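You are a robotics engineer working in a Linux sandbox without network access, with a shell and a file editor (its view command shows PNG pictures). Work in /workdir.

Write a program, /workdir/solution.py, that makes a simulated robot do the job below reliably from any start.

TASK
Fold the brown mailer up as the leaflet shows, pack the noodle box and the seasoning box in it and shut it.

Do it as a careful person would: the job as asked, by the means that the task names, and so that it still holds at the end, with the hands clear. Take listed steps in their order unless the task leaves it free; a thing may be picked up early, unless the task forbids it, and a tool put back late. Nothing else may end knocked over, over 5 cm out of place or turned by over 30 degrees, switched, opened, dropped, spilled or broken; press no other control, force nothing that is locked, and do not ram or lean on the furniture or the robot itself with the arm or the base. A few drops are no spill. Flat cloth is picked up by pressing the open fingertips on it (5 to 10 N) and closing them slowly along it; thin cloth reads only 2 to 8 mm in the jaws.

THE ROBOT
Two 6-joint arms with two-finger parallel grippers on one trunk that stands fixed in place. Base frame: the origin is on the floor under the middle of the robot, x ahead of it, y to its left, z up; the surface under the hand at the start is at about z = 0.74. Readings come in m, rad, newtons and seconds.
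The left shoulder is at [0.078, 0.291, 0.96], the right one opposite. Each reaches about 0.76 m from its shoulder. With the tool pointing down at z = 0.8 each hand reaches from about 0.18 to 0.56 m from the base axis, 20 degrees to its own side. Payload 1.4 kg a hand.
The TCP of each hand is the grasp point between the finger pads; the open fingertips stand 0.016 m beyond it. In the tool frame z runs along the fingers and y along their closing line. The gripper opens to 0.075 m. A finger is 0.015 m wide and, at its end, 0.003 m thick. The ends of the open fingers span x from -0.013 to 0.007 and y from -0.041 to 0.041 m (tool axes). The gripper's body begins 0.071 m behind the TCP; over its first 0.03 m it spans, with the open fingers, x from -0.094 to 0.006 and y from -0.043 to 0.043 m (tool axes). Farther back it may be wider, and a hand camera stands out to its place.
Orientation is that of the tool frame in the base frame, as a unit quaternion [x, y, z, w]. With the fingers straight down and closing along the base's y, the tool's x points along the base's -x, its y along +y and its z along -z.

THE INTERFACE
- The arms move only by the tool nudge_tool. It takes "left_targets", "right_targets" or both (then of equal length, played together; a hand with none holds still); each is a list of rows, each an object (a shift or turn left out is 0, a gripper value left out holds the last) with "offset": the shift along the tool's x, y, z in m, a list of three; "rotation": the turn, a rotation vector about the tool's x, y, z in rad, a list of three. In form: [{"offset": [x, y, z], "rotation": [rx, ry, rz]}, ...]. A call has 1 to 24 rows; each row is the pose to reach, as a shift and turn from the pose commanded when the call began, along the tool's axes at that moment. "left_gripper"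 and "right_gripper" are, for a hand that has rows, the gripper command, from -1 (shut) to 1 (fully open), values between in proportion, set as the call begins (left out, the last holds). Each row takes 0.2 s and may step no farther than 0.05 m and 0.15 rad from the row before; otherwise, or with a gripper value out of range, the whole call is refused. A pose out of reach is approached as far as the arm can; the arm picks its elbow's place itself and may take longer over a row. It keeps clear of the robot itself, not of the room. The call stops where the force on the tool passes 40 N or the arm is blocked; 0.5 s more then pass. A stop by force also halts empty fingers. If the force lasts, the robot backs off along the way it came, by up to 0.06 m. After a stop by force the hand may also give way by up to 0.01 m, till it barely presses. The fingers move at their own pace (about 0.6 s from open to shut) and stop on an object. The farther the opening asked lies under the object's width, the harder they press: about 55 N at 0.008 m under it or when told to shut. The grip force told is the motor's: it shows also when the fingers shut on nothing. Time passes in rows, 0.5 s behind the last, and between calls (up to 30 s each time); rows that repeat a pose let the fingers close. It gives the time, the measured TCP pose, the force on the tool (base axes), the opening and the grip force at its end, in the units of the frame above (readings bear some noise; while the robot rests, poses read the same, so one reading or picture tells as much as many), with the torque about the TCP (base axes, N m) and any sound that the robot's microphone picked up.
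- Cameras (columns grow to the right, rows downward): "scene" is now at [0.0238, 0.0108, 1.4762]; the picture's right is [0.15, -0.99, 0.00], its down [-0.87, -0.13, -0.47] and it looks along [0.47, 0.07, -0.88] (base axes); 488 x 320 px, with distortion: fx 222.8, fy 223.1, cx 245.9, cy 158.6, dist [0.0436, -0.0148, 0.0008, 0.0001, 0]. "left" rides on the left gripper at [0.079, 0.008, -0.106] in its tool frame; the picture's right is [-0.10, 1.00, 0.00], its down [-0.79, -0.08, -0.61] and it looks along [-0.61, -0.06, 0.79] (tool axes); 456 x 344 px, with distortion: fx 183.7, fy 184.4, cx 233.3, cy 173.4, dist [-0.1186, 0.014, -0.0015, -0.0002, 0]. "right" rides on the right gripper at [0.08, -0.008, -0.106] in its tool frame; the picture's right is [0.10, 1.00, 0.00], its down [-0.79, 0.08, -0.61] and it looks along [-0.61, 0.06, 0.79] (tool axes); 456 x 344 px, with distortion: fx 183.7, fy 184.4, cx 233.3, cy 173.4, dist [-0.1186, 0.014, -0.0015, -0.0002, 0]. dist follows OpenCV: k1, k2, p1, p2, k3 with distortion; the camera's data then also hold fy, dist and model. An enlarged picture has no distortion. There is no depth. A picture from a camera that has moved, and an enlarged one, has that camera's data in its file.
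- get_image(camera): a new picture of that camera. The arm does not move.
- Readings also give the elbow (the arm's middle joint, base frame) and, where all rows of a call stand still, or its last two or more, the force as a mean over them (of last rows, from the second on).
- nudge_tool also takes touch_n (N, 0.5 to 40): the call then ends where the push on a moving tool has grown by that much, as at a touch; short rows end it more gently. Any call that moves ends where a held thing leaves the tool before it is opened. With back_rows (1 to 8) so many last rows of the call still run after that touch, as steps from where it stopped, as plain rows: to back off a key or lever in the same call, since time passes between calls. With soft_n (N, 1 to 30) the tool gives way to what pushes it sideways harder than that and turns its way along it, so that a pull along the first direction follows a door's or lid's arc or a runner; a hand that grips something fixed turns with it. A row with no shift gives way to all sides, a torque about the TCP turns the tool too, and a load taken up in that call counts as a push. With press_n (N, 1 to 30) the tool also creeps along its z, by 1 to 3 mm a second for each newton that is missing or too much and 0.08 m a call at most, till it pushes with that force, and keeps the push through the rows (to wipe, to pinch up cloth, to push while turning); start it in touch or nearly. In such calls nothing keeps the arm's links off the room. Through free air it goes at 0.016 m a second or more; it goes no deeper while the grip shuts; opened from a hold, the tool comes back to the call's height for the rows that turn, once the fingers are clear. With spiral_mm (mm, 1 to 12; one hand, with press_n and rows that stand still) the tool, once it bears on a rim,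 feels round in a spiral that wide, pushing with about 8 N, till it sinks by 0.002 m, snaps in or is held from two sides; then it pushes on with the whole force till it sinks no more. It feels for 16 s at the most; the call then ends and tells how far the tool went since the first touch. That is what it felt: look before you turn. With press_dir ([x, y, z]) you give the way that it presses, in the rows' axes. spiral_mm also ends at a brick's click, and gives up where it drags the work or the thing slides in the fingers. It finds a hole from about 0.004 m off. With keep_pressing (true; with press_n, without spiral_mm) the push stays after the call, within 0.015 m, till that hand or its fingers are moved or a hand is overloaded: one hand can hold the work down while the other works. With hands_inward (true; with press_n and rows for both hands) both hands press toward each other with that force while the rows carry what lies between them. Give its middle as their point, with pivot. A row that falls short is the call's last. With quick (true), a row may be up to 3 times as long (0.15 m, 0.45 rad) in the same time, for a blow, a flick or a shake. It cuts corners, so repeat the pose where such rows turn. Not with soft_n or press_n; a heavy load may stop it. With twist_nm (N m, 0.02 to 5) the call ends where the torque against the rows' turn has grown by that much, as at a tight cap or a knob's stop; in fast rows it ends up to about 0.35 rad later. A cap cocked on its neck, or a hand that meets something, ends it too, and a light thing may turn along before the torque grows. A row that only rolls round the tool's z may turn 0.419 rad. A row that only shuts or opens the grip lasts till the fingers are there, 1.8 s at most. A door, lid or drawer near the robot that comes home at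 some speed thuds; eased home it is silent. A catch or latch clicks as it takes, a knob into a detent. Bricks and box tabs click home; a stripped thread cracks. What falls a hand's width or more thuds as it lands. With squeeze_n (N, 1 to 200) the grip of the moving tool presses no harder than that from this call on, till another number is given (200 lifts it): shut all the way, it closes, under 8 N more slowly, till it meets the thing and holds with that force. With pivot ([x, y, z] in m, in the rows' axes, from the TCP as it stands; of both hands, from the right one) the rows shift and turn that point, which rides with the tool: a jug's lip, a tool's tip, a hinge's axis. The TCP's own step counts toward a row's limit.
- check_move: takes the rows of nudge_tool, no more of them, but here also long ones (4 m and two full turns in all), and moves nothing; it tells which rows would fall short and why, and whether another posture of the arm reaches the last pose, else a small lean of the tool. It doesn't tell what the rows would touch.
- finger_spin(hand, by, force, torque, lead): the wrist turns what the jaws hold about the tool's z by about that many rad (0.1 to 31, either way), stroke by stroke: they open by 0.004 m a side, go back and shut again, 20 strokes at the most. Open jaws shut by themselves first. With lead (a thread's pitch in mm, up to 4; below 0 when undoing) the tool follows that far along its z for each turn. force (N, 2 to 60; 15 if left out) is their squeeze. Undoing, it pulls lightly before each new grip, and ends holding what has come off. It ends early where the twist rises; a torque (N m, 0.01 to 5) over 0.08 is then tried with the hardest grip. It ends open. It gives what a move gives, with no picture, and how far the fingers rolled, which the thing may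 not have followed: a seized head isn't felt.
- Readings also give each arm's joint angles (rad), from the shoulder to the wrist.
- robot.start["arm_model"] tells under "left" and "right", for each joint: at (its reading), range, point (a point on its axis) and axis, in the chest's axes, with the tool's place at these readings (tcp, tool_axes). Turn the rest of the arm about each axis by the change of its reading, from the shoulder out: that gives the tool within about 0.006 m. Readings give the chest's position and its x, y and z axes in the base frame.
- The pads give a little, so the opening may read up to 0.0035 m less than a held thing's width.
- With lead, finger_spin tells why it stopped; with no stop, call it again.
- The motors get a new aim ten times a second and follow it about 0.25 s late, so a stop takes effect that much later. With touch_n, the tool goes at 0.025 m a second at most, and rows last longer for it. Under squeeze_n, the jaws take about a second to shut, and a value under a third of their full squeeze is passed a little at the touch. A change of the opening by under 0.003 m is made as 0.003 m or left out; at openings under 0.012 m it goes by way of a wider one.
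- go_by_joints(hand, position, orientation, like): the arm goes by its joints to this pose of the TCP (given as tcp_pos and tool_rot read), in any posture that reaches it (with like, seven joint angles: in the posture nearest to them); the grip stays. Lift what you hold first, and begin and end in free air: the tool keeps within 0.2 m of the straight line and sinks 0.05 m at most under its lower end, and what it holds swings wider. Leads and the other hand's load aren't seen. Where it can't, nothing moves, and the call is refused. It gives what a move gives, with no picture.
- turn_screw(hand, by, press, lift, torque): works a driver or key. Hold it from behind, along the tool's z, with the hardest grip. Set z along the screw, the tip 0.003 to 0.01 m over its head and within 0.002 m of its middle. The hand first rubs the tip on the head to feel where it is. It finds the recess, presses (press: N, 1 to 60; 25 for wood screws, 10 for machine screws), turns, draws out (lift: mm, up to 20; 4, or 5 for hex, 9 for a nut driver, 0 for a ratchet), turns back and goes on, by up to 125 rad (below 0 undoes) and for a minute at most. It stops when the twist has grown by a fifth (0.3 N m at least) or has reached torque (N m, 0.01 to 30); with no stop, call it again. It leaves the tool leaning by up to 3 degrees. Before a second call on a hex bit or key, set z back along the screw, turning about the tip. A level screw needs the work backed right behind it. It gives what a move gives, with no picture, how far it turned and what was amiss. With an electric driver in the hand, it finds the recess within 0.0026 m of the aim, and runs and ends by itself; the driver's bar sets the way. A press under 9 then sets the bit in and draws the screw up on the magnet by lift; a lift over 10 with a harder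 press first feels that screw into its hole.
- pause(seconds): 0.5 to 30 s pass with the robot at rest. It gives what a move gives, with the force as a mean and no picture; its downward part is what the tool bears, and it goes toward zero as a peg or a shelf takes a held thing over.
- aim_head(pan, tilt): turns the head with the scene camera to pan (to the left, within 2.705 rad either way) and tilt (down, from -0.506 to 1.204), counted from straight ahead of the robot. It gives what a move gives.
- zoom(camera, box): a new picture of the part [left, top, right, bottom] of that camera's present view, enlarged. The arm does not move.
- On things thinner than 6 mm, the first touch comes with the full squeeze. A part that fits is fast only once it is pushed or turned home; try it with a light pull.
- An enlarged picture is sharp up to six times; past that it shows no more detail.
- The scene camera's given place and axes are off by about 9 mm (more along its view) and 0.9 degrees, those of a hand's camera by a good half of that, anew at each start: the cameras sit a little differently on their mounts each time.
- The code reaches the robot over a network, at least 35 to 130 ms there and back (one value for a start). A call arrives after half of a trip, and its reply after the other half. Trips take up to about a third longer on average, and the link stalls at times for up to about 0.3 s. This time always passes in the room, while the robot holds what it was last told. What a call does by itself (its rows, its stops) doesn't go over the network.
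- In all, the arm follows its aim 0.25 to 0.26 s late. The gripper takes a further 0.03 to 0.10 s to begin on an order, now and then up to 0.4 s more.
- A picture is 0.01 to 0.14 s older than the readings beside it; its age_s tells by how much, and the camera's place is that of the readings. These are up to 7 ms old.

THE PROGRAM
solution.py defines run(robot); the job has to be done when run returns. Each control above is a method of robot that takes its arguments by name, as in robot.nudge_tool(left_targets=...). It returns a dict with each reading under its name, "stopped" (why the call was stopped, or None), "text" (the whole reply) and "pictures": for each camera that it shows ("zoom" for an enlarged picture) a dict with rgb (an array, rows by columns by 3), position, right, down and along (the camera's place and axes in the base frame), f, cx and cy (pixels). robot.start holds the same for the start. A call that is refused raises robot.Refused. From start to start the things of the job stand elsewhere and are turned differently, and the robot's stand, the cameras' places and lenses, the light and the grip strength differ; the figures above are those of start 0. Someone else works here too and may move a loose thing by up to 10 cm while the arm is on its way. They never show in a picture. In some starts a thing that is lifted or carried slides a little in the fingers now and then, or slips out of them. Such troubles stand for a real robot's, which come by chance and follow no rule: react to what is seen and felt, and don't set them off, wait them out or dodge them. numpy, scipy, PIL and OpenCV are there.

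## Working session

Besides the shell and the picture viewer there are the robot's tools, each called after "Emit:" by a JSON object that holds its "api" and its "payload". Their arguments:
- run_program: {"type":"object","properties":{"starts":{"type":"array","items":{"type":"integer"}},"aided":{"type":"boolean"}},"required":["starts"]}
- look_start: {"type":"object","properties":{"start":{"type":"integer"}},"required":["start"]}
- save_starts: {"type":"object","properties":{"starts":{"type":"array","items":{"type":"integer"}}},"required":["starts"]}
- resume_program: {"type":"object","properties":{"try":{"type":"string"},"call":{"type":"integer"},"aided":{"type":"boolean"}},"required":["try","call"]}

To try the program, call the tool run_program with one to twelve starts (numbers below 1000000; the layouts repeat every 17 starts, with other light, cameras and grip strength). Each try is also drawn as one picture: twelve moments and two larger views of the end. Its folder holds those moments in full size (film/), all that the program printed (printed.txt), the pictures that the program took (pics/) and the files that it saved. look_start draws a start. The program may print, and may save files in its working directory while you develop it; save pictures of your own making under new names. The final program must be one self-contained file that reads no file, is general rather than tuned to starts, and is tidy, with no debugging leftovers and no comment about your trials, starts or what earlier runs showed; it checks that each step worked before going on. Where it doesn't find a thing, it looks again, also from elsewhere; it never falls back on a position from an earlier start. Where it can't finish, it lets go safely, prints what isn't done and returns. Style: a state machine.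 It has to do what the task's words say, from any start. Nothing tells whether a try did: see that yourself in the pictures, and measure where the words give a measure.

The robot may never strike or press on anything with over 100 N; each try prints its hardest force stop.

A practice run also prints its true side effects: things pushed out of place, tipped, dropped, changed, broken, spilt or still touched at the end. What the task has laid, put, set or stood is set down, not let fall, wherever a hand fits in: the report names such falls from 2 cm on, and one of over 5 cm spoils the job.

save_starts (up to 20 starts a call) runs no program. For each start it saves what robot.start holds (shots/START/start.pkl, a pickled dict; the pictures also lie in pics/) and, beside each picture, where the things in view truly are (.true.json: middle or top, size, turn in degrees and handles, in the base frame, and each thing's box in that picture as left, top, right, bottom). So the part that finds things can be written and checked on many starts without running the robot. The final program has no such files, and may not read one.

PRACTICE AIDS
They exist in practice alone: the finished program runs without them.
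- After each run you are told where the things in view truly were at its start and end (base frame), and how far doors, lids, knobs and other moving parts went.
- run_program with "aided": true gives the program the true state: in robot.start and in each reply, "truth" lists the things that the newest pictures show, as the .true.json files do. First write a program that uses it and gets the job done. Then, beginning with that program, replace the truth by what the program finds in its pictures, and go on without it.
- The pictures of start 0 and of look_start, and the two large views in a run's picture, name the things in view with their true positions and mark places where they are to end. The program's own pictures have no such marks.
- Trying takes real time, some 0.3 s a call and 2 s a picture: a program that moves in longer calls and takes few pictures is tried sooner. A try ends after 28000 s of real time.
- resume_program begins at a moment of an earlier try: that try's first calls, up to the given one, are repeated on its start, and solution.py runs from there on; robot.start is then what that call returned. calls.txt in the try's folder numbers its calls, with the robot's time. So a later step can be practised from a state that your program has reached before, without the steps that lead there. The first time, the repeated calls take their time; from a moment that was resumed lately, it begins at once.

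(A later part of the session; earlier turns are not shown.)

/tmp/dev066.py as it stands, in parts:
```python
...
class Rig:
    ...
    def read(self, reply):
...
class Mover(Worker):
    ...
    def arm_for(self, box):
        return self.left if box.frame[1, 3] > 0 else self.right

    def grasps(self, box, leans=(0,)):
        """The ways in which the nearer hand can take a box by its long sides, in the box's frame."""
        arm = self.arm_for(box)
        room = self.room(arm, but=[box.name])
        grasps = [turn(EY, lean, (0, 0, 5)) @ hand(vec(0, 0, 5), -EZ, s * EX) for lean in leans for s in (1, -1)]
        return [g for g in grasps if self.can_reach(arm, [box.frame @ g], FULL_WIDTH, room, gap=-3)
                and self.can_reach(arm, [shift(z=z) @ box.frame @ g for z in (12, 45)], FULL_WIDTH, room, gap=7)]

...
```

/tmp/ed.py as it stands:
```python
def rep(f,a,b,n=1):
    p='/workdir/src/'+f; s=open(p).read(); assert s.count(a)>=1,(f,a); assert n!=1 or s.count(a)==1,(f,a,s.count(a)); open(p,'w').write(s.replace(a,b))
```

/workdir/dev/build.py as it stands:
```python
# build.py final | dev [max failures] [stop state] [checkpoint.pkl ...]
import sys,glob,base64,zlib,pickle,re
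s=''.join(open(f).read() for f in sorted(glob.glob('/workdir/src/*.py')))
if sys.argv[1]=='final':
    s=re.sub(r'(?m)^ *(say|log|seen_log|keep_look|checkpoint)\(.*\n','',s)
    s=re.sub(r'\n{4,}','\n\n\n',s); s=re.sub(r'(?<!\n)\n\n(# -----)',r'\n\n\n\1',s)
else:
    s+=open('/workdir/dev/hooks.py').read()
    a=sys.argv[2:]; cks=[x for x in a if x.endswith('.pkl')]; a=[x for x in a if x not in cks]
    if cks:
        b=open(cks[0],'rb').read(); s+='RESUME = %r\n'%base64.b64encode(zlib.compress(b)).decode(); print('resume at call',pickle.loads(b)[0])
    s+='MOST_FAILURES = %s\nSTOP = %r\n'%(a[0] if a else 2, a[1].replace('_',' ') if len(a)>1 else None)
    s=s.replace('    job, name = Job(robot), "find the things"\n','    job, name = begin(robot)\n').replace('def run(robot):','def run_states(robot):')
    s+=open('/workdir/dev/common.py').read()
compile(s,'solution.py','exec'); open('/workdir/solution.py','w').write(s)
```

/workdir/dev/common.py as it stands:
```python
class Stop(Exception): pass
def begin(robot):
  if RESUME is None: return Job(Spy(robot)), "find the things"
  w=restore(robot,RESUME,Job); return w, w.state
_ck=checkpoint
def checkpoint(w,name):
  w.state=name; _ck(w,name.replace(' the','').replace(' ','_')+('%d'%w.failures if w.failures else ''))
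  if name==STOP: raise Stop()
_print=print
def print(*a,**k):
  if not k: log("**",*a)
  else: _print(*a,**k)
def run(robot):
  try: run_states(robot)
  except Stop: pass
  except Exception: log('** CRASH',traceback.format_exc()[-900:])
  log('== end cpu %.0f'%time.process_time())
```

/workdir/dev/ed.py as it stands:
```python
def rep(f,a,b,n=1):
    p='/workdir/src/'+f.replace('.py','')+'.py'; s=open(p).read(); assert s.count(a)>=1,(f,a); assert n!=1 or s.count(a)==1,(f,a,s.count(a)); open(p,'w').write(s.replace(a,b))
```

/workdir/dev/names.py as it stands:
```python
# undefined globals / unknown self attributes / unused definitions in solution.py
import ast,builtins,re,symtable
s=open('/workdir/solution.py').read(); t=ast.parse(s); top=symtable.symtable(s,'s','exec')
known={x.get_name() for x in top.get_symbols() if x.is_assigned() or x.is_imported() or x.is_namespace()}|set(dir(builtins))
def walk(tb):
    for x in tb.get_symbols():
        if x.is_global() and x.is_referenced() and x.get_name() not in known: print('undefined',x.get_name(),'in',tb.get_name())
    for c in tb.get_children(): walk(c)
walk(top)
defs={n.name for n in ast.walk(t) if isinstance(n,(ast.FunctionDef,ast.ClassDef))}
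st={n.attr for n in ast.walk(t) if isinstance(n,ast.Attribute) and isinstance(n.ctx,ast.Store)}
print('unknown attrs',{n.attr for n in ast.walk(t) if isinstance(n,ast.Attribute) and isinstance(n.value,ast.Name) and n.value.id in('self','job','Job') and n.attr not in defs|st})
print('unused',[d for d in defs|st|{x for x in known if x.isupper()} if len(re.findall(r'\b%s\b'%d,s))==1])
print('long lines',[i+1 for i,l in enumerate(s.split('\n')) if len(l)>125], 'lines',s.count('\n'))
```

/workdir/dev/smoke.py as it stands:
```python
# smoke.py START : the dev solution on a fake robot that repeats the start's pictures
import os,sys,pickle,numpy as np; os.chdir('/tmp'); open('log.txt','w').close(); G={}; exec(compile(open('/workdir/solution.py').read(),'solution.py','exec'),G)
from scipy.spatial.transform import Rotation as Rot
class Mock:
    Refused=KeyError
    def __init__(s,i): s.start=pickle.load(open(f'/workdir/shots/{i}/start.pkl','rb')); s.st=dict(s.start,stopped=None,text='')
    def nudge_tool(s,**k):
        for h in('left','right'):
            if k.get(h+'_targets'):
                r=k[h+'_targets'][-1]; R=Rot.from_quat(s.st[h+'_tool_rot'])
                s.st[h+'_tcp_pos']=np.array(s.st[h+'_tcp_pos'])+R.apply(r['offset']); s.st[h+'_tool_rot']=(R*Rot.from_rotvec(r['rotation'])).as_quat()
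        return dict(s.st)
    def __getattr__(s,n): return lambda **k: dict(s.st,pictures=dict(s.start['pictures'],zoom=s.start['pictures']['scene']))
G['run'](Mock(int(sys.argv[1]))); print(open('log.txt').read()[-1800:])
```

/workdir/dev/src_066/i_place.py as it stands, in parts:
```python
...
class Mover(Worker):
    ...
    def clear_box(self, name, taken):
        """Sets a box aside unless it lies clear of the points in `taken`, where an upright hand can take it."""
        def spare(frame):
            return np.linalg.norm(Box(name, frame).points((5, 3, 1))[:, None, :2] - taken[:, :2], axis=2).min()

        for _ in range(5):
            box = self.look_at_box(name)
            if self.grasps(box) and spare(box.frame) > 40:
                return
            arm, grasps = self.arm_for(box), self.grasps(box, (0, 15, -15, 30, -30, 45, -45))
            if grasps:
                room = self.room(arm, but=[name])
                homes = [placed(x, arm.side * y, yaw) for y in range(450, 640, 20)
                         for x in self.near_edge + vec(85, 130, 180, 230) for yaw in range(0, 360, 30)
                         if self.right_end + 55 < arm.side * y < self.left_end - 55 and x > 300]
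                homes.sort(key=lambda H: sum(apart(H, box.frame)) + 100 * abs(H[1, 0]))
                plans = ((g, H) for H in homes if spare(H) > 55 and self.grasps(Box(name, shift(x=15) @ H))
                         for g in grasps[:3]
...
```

```bash
cd /workdir; python3 - <<'E'
exec(open('/workdir/dev/ed.py').read())
rep('i_place', "arm, grasps = self.arm_for(box), self.grasps(box, (0, 15, -15, 30, -30, 45, -45))",
 "arm, grasps = self.arm_for(box), self.grasps(box, (0, 15, -15, 30, -30, 45, -45)[:7 - 2 * self.failures])")
E
python3 dev/build.py dev 4; (timeout 500 python3 dev/dry.py runs/063_start139/ck_lift_edges.pkl 2>&1 | cut -c1-150 | tail -12) ; (timeout 300 python3 dev/smoke.py 0 2>&1 | cut -c1-150 | tail -12)
```

```text
fold the front wall    [63, 576] 3s margin 0.10 l:hold_down gap 12 r:fold_front
fold the right ears    [103, 856] 2s margin 0.14 l:pinch gap 17 r:fold_ear
fold the left ears    [135, 1053] 1s margin 0.16 l:fold_ear gap 17 l:fold_ear
fold the right side    [179, 1359] 2s margin 0.10 r:seat_side gap 11 r:squeeze_side
fold the left side    [223, 1661] 3s margin 0.28 l:raise_side gap 11 l:squeeze_side
pack the noodle box    [238, 1765] 1s margin 0.10 l:put_in gap 0 l:put_in
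pack the seasoning box    [253, 1864] 2s margin 0.10 r:put_in gap 12 r:take_box
fold the right wing    [270, 2009] 2s margin 0.28 l:let_loose gap 30 r:fold_wing
fold the left wing    [287, 2153] 2s margin 0.28 l:fold_wing gap 30 l:fold_wing
shut the lid** The mailer is folded, packed and shut.
    [323, 2485] 3s margin 0.10 r:<lambda> gap 11 l:block_back

   look#48 0.76 n206  
** Trouble in 'calibrate the cameras': the left camera does not find the blank where it was
   look#63 0.76 n206  
   look#64 0.76 n206  
== checkpoint calibrate_cameras3 call 64 t 0 
   look#65 0.76 n206  
** Trouble in 'calibrate the cameras': the left camera does not find the blank where it was
   look#80 0.76 n206  
   look#81 0.76 n206  
** Not done: calibrate the cameras, make room, slide the blank, calibrate the arms, lift the edges, fold the back wall, fold the front wall, fold the 
== end cpu 12
```

```bash
cd /workdir; cat src/h_work.py src/l_shut.py
```

```text
# ---------------------------------------------------------------- looking and getting about

VIEW_TURNS = [(-15, 0, 0), (10, 30, 70), (-45, -35, -60), (-40, 35, -75), (8, -30, -80), (-45, -30, 85),
              (-55, 20, 30), (5, -40, 25), (-10, 42, -20)]
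GAZES = [(0.0, 1.1), (0.55, 1.0), (-0.55, 1.0)]
PARKED = vec(-1.2, 0.2, 1.55, 1.25, np.pi / 2, 0)
LYING = vec(4, 4, 0.2, 0.05, 0.05, 2)
UNCALIBRATED = vec(8, 8, 8, 1, 1, 2)


def crease_guesses(hinge, top=110):
    low = -44 if "ear" in hinge[0] else 0
    return [{hinge: angle} for angle in range(low, top, 22)]


class Worker(Rig):
    """The robot with what it knows of the table, the mailer and the boxes."""

    def __init__(self, robot):
        super().__init__(robot)
        for arm in self.arms:
            arm.mount = inverse(arm.forward(arm.joints)) @ reported_pose(robot.start["pictures"][arm.name])
        self.head_error = np.zeros(6)
        self.head = self.gaze = None
        self.mailer = None
        self.boxes = {}
        self.near_edge, self.right_end, self.left_end, self.far_limit = 100.0, -500.0, 500.0, 640.0
        self.white = None
        self.sightings, self.places = [], []
        self.locked = set()
        self.holder = None
        self.failures = 0

    def solids(self):
        """What hides the mailer or its outline: the robot, and the floor before the table."""
        floor = Solid(block((60, self.near_edge + 5), (-700, 700), (TABLE - 1, TABLE)))
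        return ([s for arm in self.arms for s in arm_solids(arm, arm.joints, arm.width)]
                + [(floor, np.eye(4)), (TRUNK[0], np.eye(4))])

    def room(self, arm, but=()):
        other = self.other(arm)
        points = [mailer_points(self.mailer, but)] if self.mailer else []
        points += [box.points() for name, box in self.boxes.items() if name not in but]
        return Room(points, self.far_limit, arm_solids(other, other.joints, other.width))

    def travel(self, arm, goal, width=None, rest=0, keep=18.0):
        """Takes a hand through free air to a pose, or to joint angles."""
        if goal.ndim == 2:
            goal, margin = arm.solve(goal)
            if margin < 0:
                raise Trouble("a pose lies out of the %s arm's reach" % arm.name)
        if width is not None and width < arm.width - 10:
            self.grip({arm: width})
        widest = arm.width if width is None else max(width, arm.width)
        for _ in range(3):
            way = plan_way(arm, arm.aimed, goal, widest, self.room(arm), keep)
            if way is None:
                break
            try:
                return self.sweep(arm, way, width, rest)
            except OutOfReach:
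                self.anchor(arm)
        raise Trouble("the %s arm finds no free way" % arm.name)

    def park(self, *arms):
        for arm in arms or self.arms:
            if abs(arm.aimed - PARKED).max() > 0.05:
                self.travel(arm, PARKED)
            if arm.adrift:
                self.anchor(arm)

    def turn_head(self, pan=0.0, tilt=1.1):
        if self.gaze != (pan, tilt):
            self.read(self.robot.aim_head(pan=pan, tilt=tilt))
            self.gaze, self.head = (pan, tilt), None

    def look_around(self, find, name):
        """What `find` finds with the head straight, or else with the head turned."""
        for gaze in GAZES:
            self.turn_head(*gaze)
            found = find()
            if found:
                break
        self.turn_head()
        if not found:
            raise Trouble("the %s is not to be seen" % name)
        return found

    def scene(self, points=None, border=12):
        """A picture from the head, enlarged to these points if there are any."""
        if points is None or self.head is None:
            data = self.robot.get_image(camera="scene")["pictures"]["scene"]
            self.head = {**data, "rgb": data["rgb"] * 0}
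        if points is not None:
            whole = Picture(self.head, reported_pose(self.head) @ twist(self.head_error))
            pixels = whole.project(points)[0]
            low, high = pixels.min(0) - border, pixels.max(0) + border
            half = np.minimum(max(((high - low) / whole.size).max(), 1 / 6), 1) * whole.size / 2
            middle = np.clip((low + high) / 2, half, whole.size - half)
            box = [int(round(v)) for v in np.r_[middle - half, middle + half]]
            data = self.robot.zoom(camera="scene", box=box)["pictures"]["zoom"]
        picture = Picture(data, reported_pose(data) @ twist(self.head_error), self.solids())
        picture.reported = reported_pose(data)
        return picture

    def hand_picture(self, arm):
        data = self.robot.get_image(camera=arm.name)["pictures"][arm.name]
        return Picture(data, arm.camera_pose(arm.joints), self.solids())

    def search_mailer(self, shape, yaws):
        """Finds the mailer, folded like `shape` and turned by one of these angles, anywhere on the table."""
        def find():
            picture = self.scene()
            fits = [Fit(shape.changed(frame=T), [picture], vec(10, 10, 0.2, 0.05, 0.05, 4))
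                    for T in TopView(picture).likely_places(shape, yaws, picture.eye[:3, 3])]
            best = max(fits, key=lambda fit: fit.score)
            return best.mailer if best.share > 0.45 else None

        self.mailer = self.look_around(find, "mailer")

    def survey(self):
        self.near_edge = 100.0
        view = TopView(self.scene())
        self.white = view.table_colour
        self.near_edge, self.right_end, self.left_end, self.far_limit = view.table_bounds(self.mailer)

    def fit_mailer(self, *guesses, spread=LYING):
        """Fits the mailer's place and creases to a new picture; each list of guesses is tried in turn.

        Gives False if the picture speaks against the model, which stays as it is if the arms hide the mailer.
        """
        known, spread = self.mailer, spread if self.places else np.maximum(spread, UNCALIBRATED)
        guesses = [group for group in guesses if self.locked.isdisjoint(group[0])]
        loose = {h: 3.0 for h in HINGES if any(abs(a) > 5 and hangs_on(h, n) for n, a in known.angles.items())}
        loose.update({h: 9.0 for group in guesses for h in group[0]})
        loose = {h: doubt for h, doubt in loose.items() if h not in self.locked}
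        pictures = [self.scene(np.vstack([known.changed(guess).corners() for guess in sum(guesses, [{}])]))]
        keep_look(self, pictures, guesses, spread)
        fit = Fit(known, pictures, spread, loose)
        for group in guesses:
            fits = [Fit(known.changed(guess), pictures, spread, loose) for guess in group
                    if any(abs(known.angles[h] - angle) > 10 for h, angle in guess.items())]
            fit = max([fit] + fits, key=lambda f: f.score)
            known = known.changed({h: fit.mailer.angles[h] for h in group[0]})
        if fit.share < 0.6:
            fit = max(fit, Fit(fit.mailer, pictures, spread * 4, loose), key=lambda f: f.score)
        seen_log(self, fit, loose)
        if fit.shown > 55 and fit.share > 0.5:
            T = fit.mailer.frame
            self.mailer = fit.mailer.changed(frame=placed(*T[:2, 3], yaw_of(T)))
        return fit.shown <= 55 or fit.share > 0.5

    def look_at_mailer(self, *guesses, spread=LYING):
        """Brings the model up to date, and searches the table if the mailer is not where it was."""
        if not self.fit_mailer(*guesses, spread=spread):
            self.search_mailer(self.mailer, yaw_of(self.mailer.frame) + np.arange(-70, 71, 5))
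            if not self.fit_mailer(*guesses, spread=spread):
                raise Trouble("the mailer does not look as it should")

    def look_at_crease(self, hinge, top=110):
        self.look_at_mailer(crease_guesses(hinge, top))
        return self.mailer.angles[hinge]

    def look_at_box(self, name):
        """Finds a box on the table: where it was last seen, else anywhere."""
        areas = [(self.boxes[name].frame[:3, 3], 110)] if name in self.boxes else []
        areas += [(vec(self.near_edge + 230, y, TABLE), 270) for y in (480, -480, 0)]

        def find():
            for middle, half in areas:
                box = find_box(name, self.scene(middle + block((-half, half), (-half, half), (0,))), self.white)
                if box:
                    return box if half < 200 else find_box(name, self.scene(box.points()), self.white) or box
            return next(filter(None, (find_box(name, self.hand_picture(arm), self.white) for arm in self.arms)), None)

        self.boxes[name] = self.look_around(find, name)
        return self.boxes[name]

    def approach(self, arm, T, width, keep=10):
        self.travel(arm, T, width, keep=keep)
        self.confirm_mailer()

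    def confirm_mailer(self):
        """Makes sure that the mailer still lies where it was."""
        before = self.mailer.frame
        if not self.fit_mailer() or (vec(*apart(before, self.mailer.frame)) > (8, 3)).any():
            raise Trouble("the mailer is no longer where it was")

    def view_pose(self, arm, turns, chance):
        """Joint angles at which the hand is turned about so and its camera shows much of the blank."""
        room, best = self.room(arm), (70, None)
        eye = Picture(self.robot.start["pictures"][arm.name], np.eye(4))
        outline = np.vstack([PANELS[n].outline for n in NAMES])
        outline = apply(self.mailer.frame, np.insert(outline, 2, 0, 1))
        for k in range(60):
            at = apply(self.mailer.frame, (*chance.uniform((-130, -70), (130, 180)), chance.uniform(60, 140)))
            pitch, lean, roll = np.radians(turns) * (1 - k / 150)
            azimuth = np.arctan2(*(at - arm.base)[1::-1])
            R = about_z(azimuth) @ about_y(pitch) @ about_x(arm.side * lean) @ about_z(arm.side * roll) @ FINGERS_DOWN
            q, margin = arm.solve(pose(at, R))
            if margin > 0.1:
                eye.eye = arm.camera_pose(q)
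                pixels, shown = eye.project(outline)
                count = 100 * (shown & (pixels[:, 1] < 150 + 0.5 * abs(pixels[:, 0] - eye.centre[0]))).mean()
                count = 70 + count - 0.3 * k
                if count > best[0] and room.gap(arm_solids(arm, q, FULL_WIDTH)) > 35:
                    best = count, q
        return best[1]

    def learn_errors(self, views):
        """Looks at the flat blank with all cameras and fits the robot's hidden errors to it."""
        self.look_at_mailer()
        session, chance = len(self.places), np.random.default_rng()
        picture = self.scene(self.mailer.corners())
        first = Fit(self.mailer, [picture], UNCALIBRATED)
        sightings = [Sighting(None, picture.reported, picture, first, session)]
        for arm in self.arms:
            goals = [q for q in (self.view_pose(arm, t, chance) for t in VIEW_TURNS[:views]) if q is not None]
            pictures = []
            while goals:
                goal = goals.pop(int(np.argmin([abs(q - arm.aimed).max() for q in goals])))
                self.travel(arm, goal, FULL_WIDTH, rest=2, keep=30)
                picture = self.hand_picture(arm)
                fit = Fit(self.mailer, [picture], vec(5, 5, 5, 1, 1, 1) * (1 if session else 4))
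                pictures.append(picture)
                if fit.count > 60 and fit.share > 0.55:
                    sightings.append(Sighting(arm, arm.joints, picture, fit, session))
            self.park(arm)
            if sum(s.arm is arm for s in sightings) < views // 2:
                raise Trouble("the %s camera does not find the blank where it was" % arm.name)
            arm.ends = finger_ends(arm, pictures)
        last = Fit(first.mailer, [self.scene(self.mailer.corners())], UNCALIBRATED)
        if last.share < 0.6 * first.share or (vec(*apart(first.mailer.frame, last.mailer.frame)) > (3, 1)).any():
            raise Trouble("the blank has been moved")
        self.sightings += sightings
        places = self.places + [self.mailer.frame]
        self.head_error, self.places = calibrate(self.arms, self.head_error, self.sightings, places)
        self.mailer = Mailer(self.places[-1])
        self.survey()
        log("calibrated", len(sightings), "table", self.near_edge, self.right_end, self.left_end, self.far_limit)


# ---------------------------------------------------------------- packing and shutting

TUCK_X = -40.0
TUCK_KEYS = [(14, 110, 4), (23, 113, 6), (32, 115, 10), (42, 117, 19), (51, 121, 28), (58, 122, 35), (66, 120, 42)]
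LID_GUESSES = [{"lid": lid, "flap": flap} for lid in range(0, 90, 22) for flap in (25, 60, 92)]


class Packer(Builder):

    def packed_box(self, name, level):
        """The box as it is seen inside the mailer, lying this high, or None."""
        picture = self.scene(apply(self.mailer.frame, block((-90, 90), (-58, 58), (0, 50))))
        box = find_box(name, picture, self.white, TABLE + level)
        log("packed", box and (inverse(self.mailer.frame) @ box.frame)[:3, 3], box and yaw_of(box.frame), self.robot.tstr())
        if box and (abs(apply(inverse(self.mailer.frame), box.frame[:3, 3])[:2]) < (SIDE_X, WALL_Y)).all():
            return box
        return None

    def pack(self, name):
        """Sets a box into the mailer: the noodle box on the base, the seasoning box on the noodle box."""
        self.face_front()
        spot = vec(0, 13, CARD)
        if name == "seasoning box":
            spot = apply(inverse(self.mailer.frame) @ self.boxes["noodle box"].frame, BOX_SIZES["noodle box"][2] * EZ)
            spot[:2] = spot[:2].clip((-25, -5), (25, 15))
        if not self.failures or not self.packed_box(name, spot[2]):
            self.clear_box(name, mailer_points(self.mailer)[::4])
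            self.put_in(self.boxes[name], spot)
            self.look_at_mailer()
        box = self.packed_box(name, spot[2])
        if box is None:
            raise Trouble("the %s is not to be seen in the mailer" % name)
        self.boxes[name] = box

    def put_in(self, box, spot):
        arm, grasp = self.arm_for(box), self.grasps(box)[0]
        tipped = turn(EX, 14, (0, -box.size[1] / 2, 0))

        def over(height, aside=0, before=0):
            at = shift(spot[0] - arm.side * aside, spot[1] - before, height)
            return self.mailer.frame @ at @ tipped @ hand(grasp[:3, 3], -EZ, -arm.side * EX)

        self.take_box(arm, box, grasp)
        self.move({arm: [shift(z=10) @ arm.aim]})
        self.carry(arm, over(24, 205, 15))
        self.confirm_mailer()
        self.move({arm: [over(86, 195, 15), over(86, 0, 15)]}, step=20)
        lead = self.steer(arm, [(over(76), 0 * EZ)], step=15)
        lead = self.steer(arm, [(over(spot[2] + 8), 0 * EZ)], lead, step=15)
        self.move({arm: [pose(lead) @ over(spot[2] - 3)]}, step=4, rest=1)
        say(self, arm, tag="down")
        arm.load = []
        self.grip({arm: box.size[1] + 4})
        self.grip({arm: box.size[1] + 12})
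        self.move({arm: [over(spot[2]) @ shift(z=-25), over(spot[2] + 10) @ shift(z=-60)]}, step=15)
        self.park(arm)

    def fold_wing(self, side):
        """One finger pushes a wing round while the other gets behind the lid; then the jaws close on both."""
        worker, hinge = self.arm_toward(side * EX), ("wing", side)
        self.hold_front(side, 14)
        spot, turned = (side * (WING_X + 32), 160), attitude(174, 69, 354, side)
        give, effort = ramp((-14, 0), (15, 9), (90, 0)), ramp((0, 0), (30, 3), (100, 3), (125, 0))

        def at(angle, width):
            T, normal = self.bearing({hinge: angle, "lid": give(angle)}, hinge, spot, turned)
            return pose((width / 2 + 1.5) * self.mailer.frame[:3, 1]) @ T, effort(angle) * normal

        rest, goal = self.look_at_crease(hinge), 152
        for _ in range(3):
            if rest >= 86:
                break
            self.travel(worker, at(rest - 14, 52)[0] @ shift(z=-40), 52, keep=8)
            lead = self.steer(worker, [at(a, 52) for a in np.linspace(rest - 14, 103, 12)], step=12)
            say(self, worker, tag="round")
            for angle in (113, 125, 138, goal):
                width = 32 * sin(angle) + CARD + max(0, 130 - angle) / 2
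                lead = self.steer(worker, [at(angle, width)], lead, widths={worker: width}, step=6, squeeze_n=25)
                say(self, worker, tag="wing %d w%.0f" % (angle, width))
            self.read(self.robot.pause(seconds=10))
            say(self, worker, tag="held")
            way = [at(angle, 52)[0] for angle in (120, 100, 75)]
            self.move({worker: way + [way[-1] @ shift(z=-50)]}, {worker: 52}, step=12)
            self.mailer = self.mailer.changed({hinge: set_angle(goal)})
            rest = self.look_at_crease(hinge)
            goal += min(90 - rest, 8)
        self.park(worker)
        self.let_loose()
        if self.look_at_crease(hinge) < 84:
            raise Trouble("the wing springs back")

    def look_at_lid(self):
        """Fits lid and tuck flap to a picture from beside the mailer, as the head sees both nearly edge on."""
        arm = self.right
        views = [self.mailer.frame @ shift(205, -20, 180) @ attitude(175, lean, 180) for lean in (58, 52, 46)]
        self.travel(arm, max(views, key=lambda T: min(arm.margin([T]), 0.1)), FULL_WIDTH, rest=2, keep=30)
        pictures, loose = [self.hand_picture(arm)], {"lid": 9.0, "flap": 12.0}
        keep_look(self, pictures, "side", None)
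        fit = max((Fit(self.mailer.changed(guess), pictures, vec(4, 4, 3, 0.7, 0.7, 1.5), loose)
                   for guess in LID_GUESSES), key=lambda f: f.score)
        seen_log(self, fit, loose)
        if fit.share < 0.5:
            raise Trouble("the lid does not look as it should")
        self.mailer = self.mailer.changed({hinge: fit.mailer.angles[hinge] for hinge in loose})
        self.locked |= set(loose)
        return self.mailer.angles["lid"], self.mailer.angles["flap"]

    def at_flap_edge(self, lid, flap, lean, above):
        """A hand from the front whose fingers' flank passes this far above the tuck flap's edge."""
        edge = apply(self.mailer.changed({"lid": lid, "flap": flap}).frames()["flap"], (0, FLAP_END, CARD / 2))
        R = pose(R=self.mailer.frame[:3, :3]) @ attitude(92, lean, 2)
        return pose(edge + 14 * R[:3, 2] + above * np.sign(R[2, 1]) * R[:3, 1]) @ R

    def fold_flap(self, goal):
        """Presses on the tuck flap's edge with a nearly level finger, so that it folds while the lid stays up."""
        arm, lid, flap = self.right, self.mailer.angles["lid"], self.mailer.angles["flap"]
        down = -self.mailer.frames()["lid"][:3, 1]

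        def at(angle):
            leaning = lid + (angle - flap) / 10
            T = self.at_flap_edge(leaning, angle, 76, 4.5 + max(0, leaning + angle - 100) / 4)
            return T, down * np.clip(angle - flap, 0, 25) / (7 * sin(angle))

        self.travel(arm, shift(z=25) @ at(flap)[0], 0, keep=12)
        lead = self.steer(arm, [(shift(z=7) @ at(flap)[0], 0 * EZ)], step=8)
        for angles in np.linspace(flap, goal, 9).reshape(3, 3):
            lead = self.steer(arm, [at(angle) for angle in angles], lead, step=8)
            say(self, arm, tag="flap %d lead %s" % (angles[-1], lead.round()))
        self.read(self.robot.pause(seconds=5))
        self.move({arm: [at(angle)[0] for angle in np.linspace(goal - 15, 40, 5)] + [shift(z=30) @ at(30)[0]]}, step=12)
        self.mailer = self.mailer.changed({"flap": set_angle(goal)})
        if self.look_at_lid()[1] < 48:
            raise Trouble("the tuck flap springs back")

    def open_lid(self):
        """Lifts a half shut lid by the tuck flap's edge and bends it back, so that it stays up."""
        arm, lid, flap = self.right, self.mailer.angles["lid"], self.mailer.angles["flap"]
        lean = ramp((0, 42), (45, 32), (65, 22))
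        self.block_back()
        T = self.at_flap_edge(lid, flap, lean(lid), -14)
        self.travel(arm, T @ shift(z=-30), 0, keep=10)
        lead = self.steer(arm, [(T @ shift(z=6), 0 * EZ)], step=10)
        for angles in np.linspace(lid, -24, 9).reshape(3, 3):
            way = [(self.at_flap_edge(a, flap - 6, lean(a), -6) @ shift(z=6), 0 * EZ) for a in angles]
            lead = self.steer(arm, way, lead, step=15)
            say(self, arm, tag="open %d" % angles[-1])
        self.read(self.robot.pause(seconds=10))
        way = [self.at_flap_edge(a, flap, lean(a), -9) for a in (-10, 5, 20, 35)]
        self.move({arm: way + [way[-1] @ shift(z=-50)]}, step=15)
        self.mailer = self.mailer.changed({"lid": 12})
        self.let_go(self.left)
        self.park(self.left)
        if self.look_at_lid()[0] > 30:
            raise Trouble("the lid does not stay up")

    def block_back(self):
        """The left fingertips stand on the table behind the back wall, so that the mailer cannot slide off."""
        arm = self.left
        behind = touching(vec(TUCK_X, WALL_Y + CARD / 2, 3), -EY, attitude(195, 49, 275, -1))
        self.approach(arm, self.mailer.frame @ shift(0, 22, 35) @ behind, 0)
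        self.holder, T, back = arm, self.mailer.frame @ behind, self.mailer.frame[:3, 1]
        lead = self.steer(arm, [(pose(12 * back + 8 * EZ) @ T, 0 * EZ), (pose(5 * EZ) @ T, -back)], step=10)
        self.move({arm: [pose(lead) @ arm.pushing(shift(z=-2) @ T, -15 * EZ - push * back) for push in (1, 4)]},
                  step=5, rest=1)
        say(self, arm, tag="block")
        self.look_at_mailer()

    def over_lid(self, lean):
        """A hand that closes across the lid's front edge, its fingers' lowest corners at 0, and the way it opens."""
        aslant = np.interp(lean, (10, 40), (30, 15))
        T = pose(R=self.mailer.frame[:3, :3]) @ turn(EX, lean) @ shift(z=6 * sin(aslant)) @ attitude(180, aslant, 0)
        return T, self.mailer.frame[:3, :3] @ vec(0, cos(lean), sin(lean))

    def astride_lid(self, lid, flap, lean, width=None):
        """An open hand with a fingertip on the tuck flap, the force it takes and the opening that meets the lid."""
        frames = self.mailer.changed({"lid": lid, "flap": flap}).frames()
        T, across = self.over_lid(lean)
        tip, normal = apply(frames["flap"], (TUCK_X, FLAP_Y + 36, 0)), frames["lid"][:3, 2]
        force = frames["flap"][:3, 2] * 4 * np.clip((flap - self.mailer.angles["flap"]) / 45, 0, 1)
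        if width is None:
            width = (apply(frames["lid"], (0, FLAP_Y, 0)) - tip) @ normal / (across @ normal)
            force = force + 3 * normal
        return pose(tip + width / 2 * across) @ T, force, width

    def on_lid(self, lid, lean, width):
        """A hand of this opening whose upper fingertip bears on the lid near its front, and the force that it takes."""
        frame = self.mailer.changed({"lid": lid}).frames()["lid"]
        T, across = self.over_lid(lean)
        return pose(apply(frame, (TUCK_X, FLAP_Y - 28, 0)) - width / 2 * across) @ T, 4 * frame[:3, 2]

    def tuck(self):
        """Astride the lid's front edge, the right hand leads the flap in behind the front wall.

        The mailer is taken to slide back as far as the fingertips behind it give way.
        """
        arm, lid, flap = self.right, self.mailer.angles["lid"], self.mailer.angles["flap"]
        frame, blocked_at = self.mailer.frame, self.left.pose[:3, 3]
        T = self.astride_lid(lid, flap, 8, 60)[0]
        self.travel(arm, shift(z=30) @ T, 60, keep=10)
        lead = self.steer(arm, [(shift(z=8) @ T, 0 * EZ)], step=8)
        way = [self.astride_lid(lid + (f - flap) / 7, f, 6, 60)[:2] for f in np.linspace(flap, 106, 5)]
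        lead = self.steer(arm, way, lead, step=8)
        say(self, arm, tag="down lead %s" % lead.round())
        for key in TUCK_KEYS:
            if key[0] > lid + 6:
                slid = max(0, (self.left.pose[:3, 3] - blocked_at) @ frame[:3, 1])
                self.mailer = self.mailer.changed(frame=frame @ shift(y=slid))
                T, force, width = self.astride_lid(*key)
                lead = self.steer(arm, [(T, force)], lead, widths={arm: width}, step=6, swing=4, squeeze_n=25)
                say(self, arm, tag="tuck %s w%.0f slid %.1f lead %s" % (key[:2], width, slid, lead.round()))
        self.mailer = self.mailer.changed({"lid": 68, "flap": 104})
        return self.steer(arm, [self.on_lid(69, 26, 41)], lead, widths={arm: 41}, step=5, swing=4)

    def press_lid(self, lead):
        """The upper fingertip presses the lid home and keeps it so for a while."""
        arm = self.right
        for lid in (72, 80, 89):
            lead = self.steer(arm, [self.on_lid(lid, 16, 54)], lead, widths={arm: 54}, step=5, swing=4)
            say(self, arm, tag="lid %d" % lid)
        T = self.on_lid(90, 16, 54)[0]
        self.move({arm: [pose(lead) @ arm.pushing(T, -10 * EZ)]}, rest=1)
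        self.read(self.robot.pause(seconds=20))
        say(self, arm, tag="pressed")
        self.move({arm: [T, shift(z=20) @ T]}, step=5)
        self.move({arm: [shift(z=130) @ T]})
        self.mailer = self.mailer.changed({"lid": 88, "flap": 92})

    def shut(self):
        lid, flap = self.look_at_lid()
        if lid > 70 or flap > 85:
            self.block_back()
            self.travel(self.right, shift(z=30) @ self.on_lid(min(lid, 72), 16, 54)[0], 54, keep=10)
            self.press_lid(0 * EZ)
        else:
            if lid > 30:
                self.open_lid()
            self.face_front()
            if flap < 48 or lid > 30:
                self.fold_flap(122 if lid > 30 else 106)
            self.block_back()
            self.press_lid(self.tuck())
        self.let_go(self.left)
        self.read(self.robot.pause(seconds=20))
        lid = self.look_at_lid()[0]
        self.park()
        if lid < 78:
            raise Trouble("the lid does not stay shut")
```

```bash
cd /workdir; python3 dev/build.py final && python3 dev/names.py; awk 'length>120' solution.py | wc -l; wc -l solution.py; grep -nE "\b(say|log|seen_log|keep_look|checkpoint)\(" solution.py | head; cp solution.py dev/final_073.py; rm -rf dev/src_073; cp -r src dev/src_073; ls runs | tail -5
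```

```text
unknown attrs {'CORNER', 'PITCH'}
unused ['run']
long lines [] lines 2243
0
2243 solution.py
682:        self.colour = np.log(cv2.GaussianBlur(self.rgb.astype(np.float32), (0, 0), 0.7) + 4)
067_start213
069_start213
070_start213
071_start213
072_start213
```

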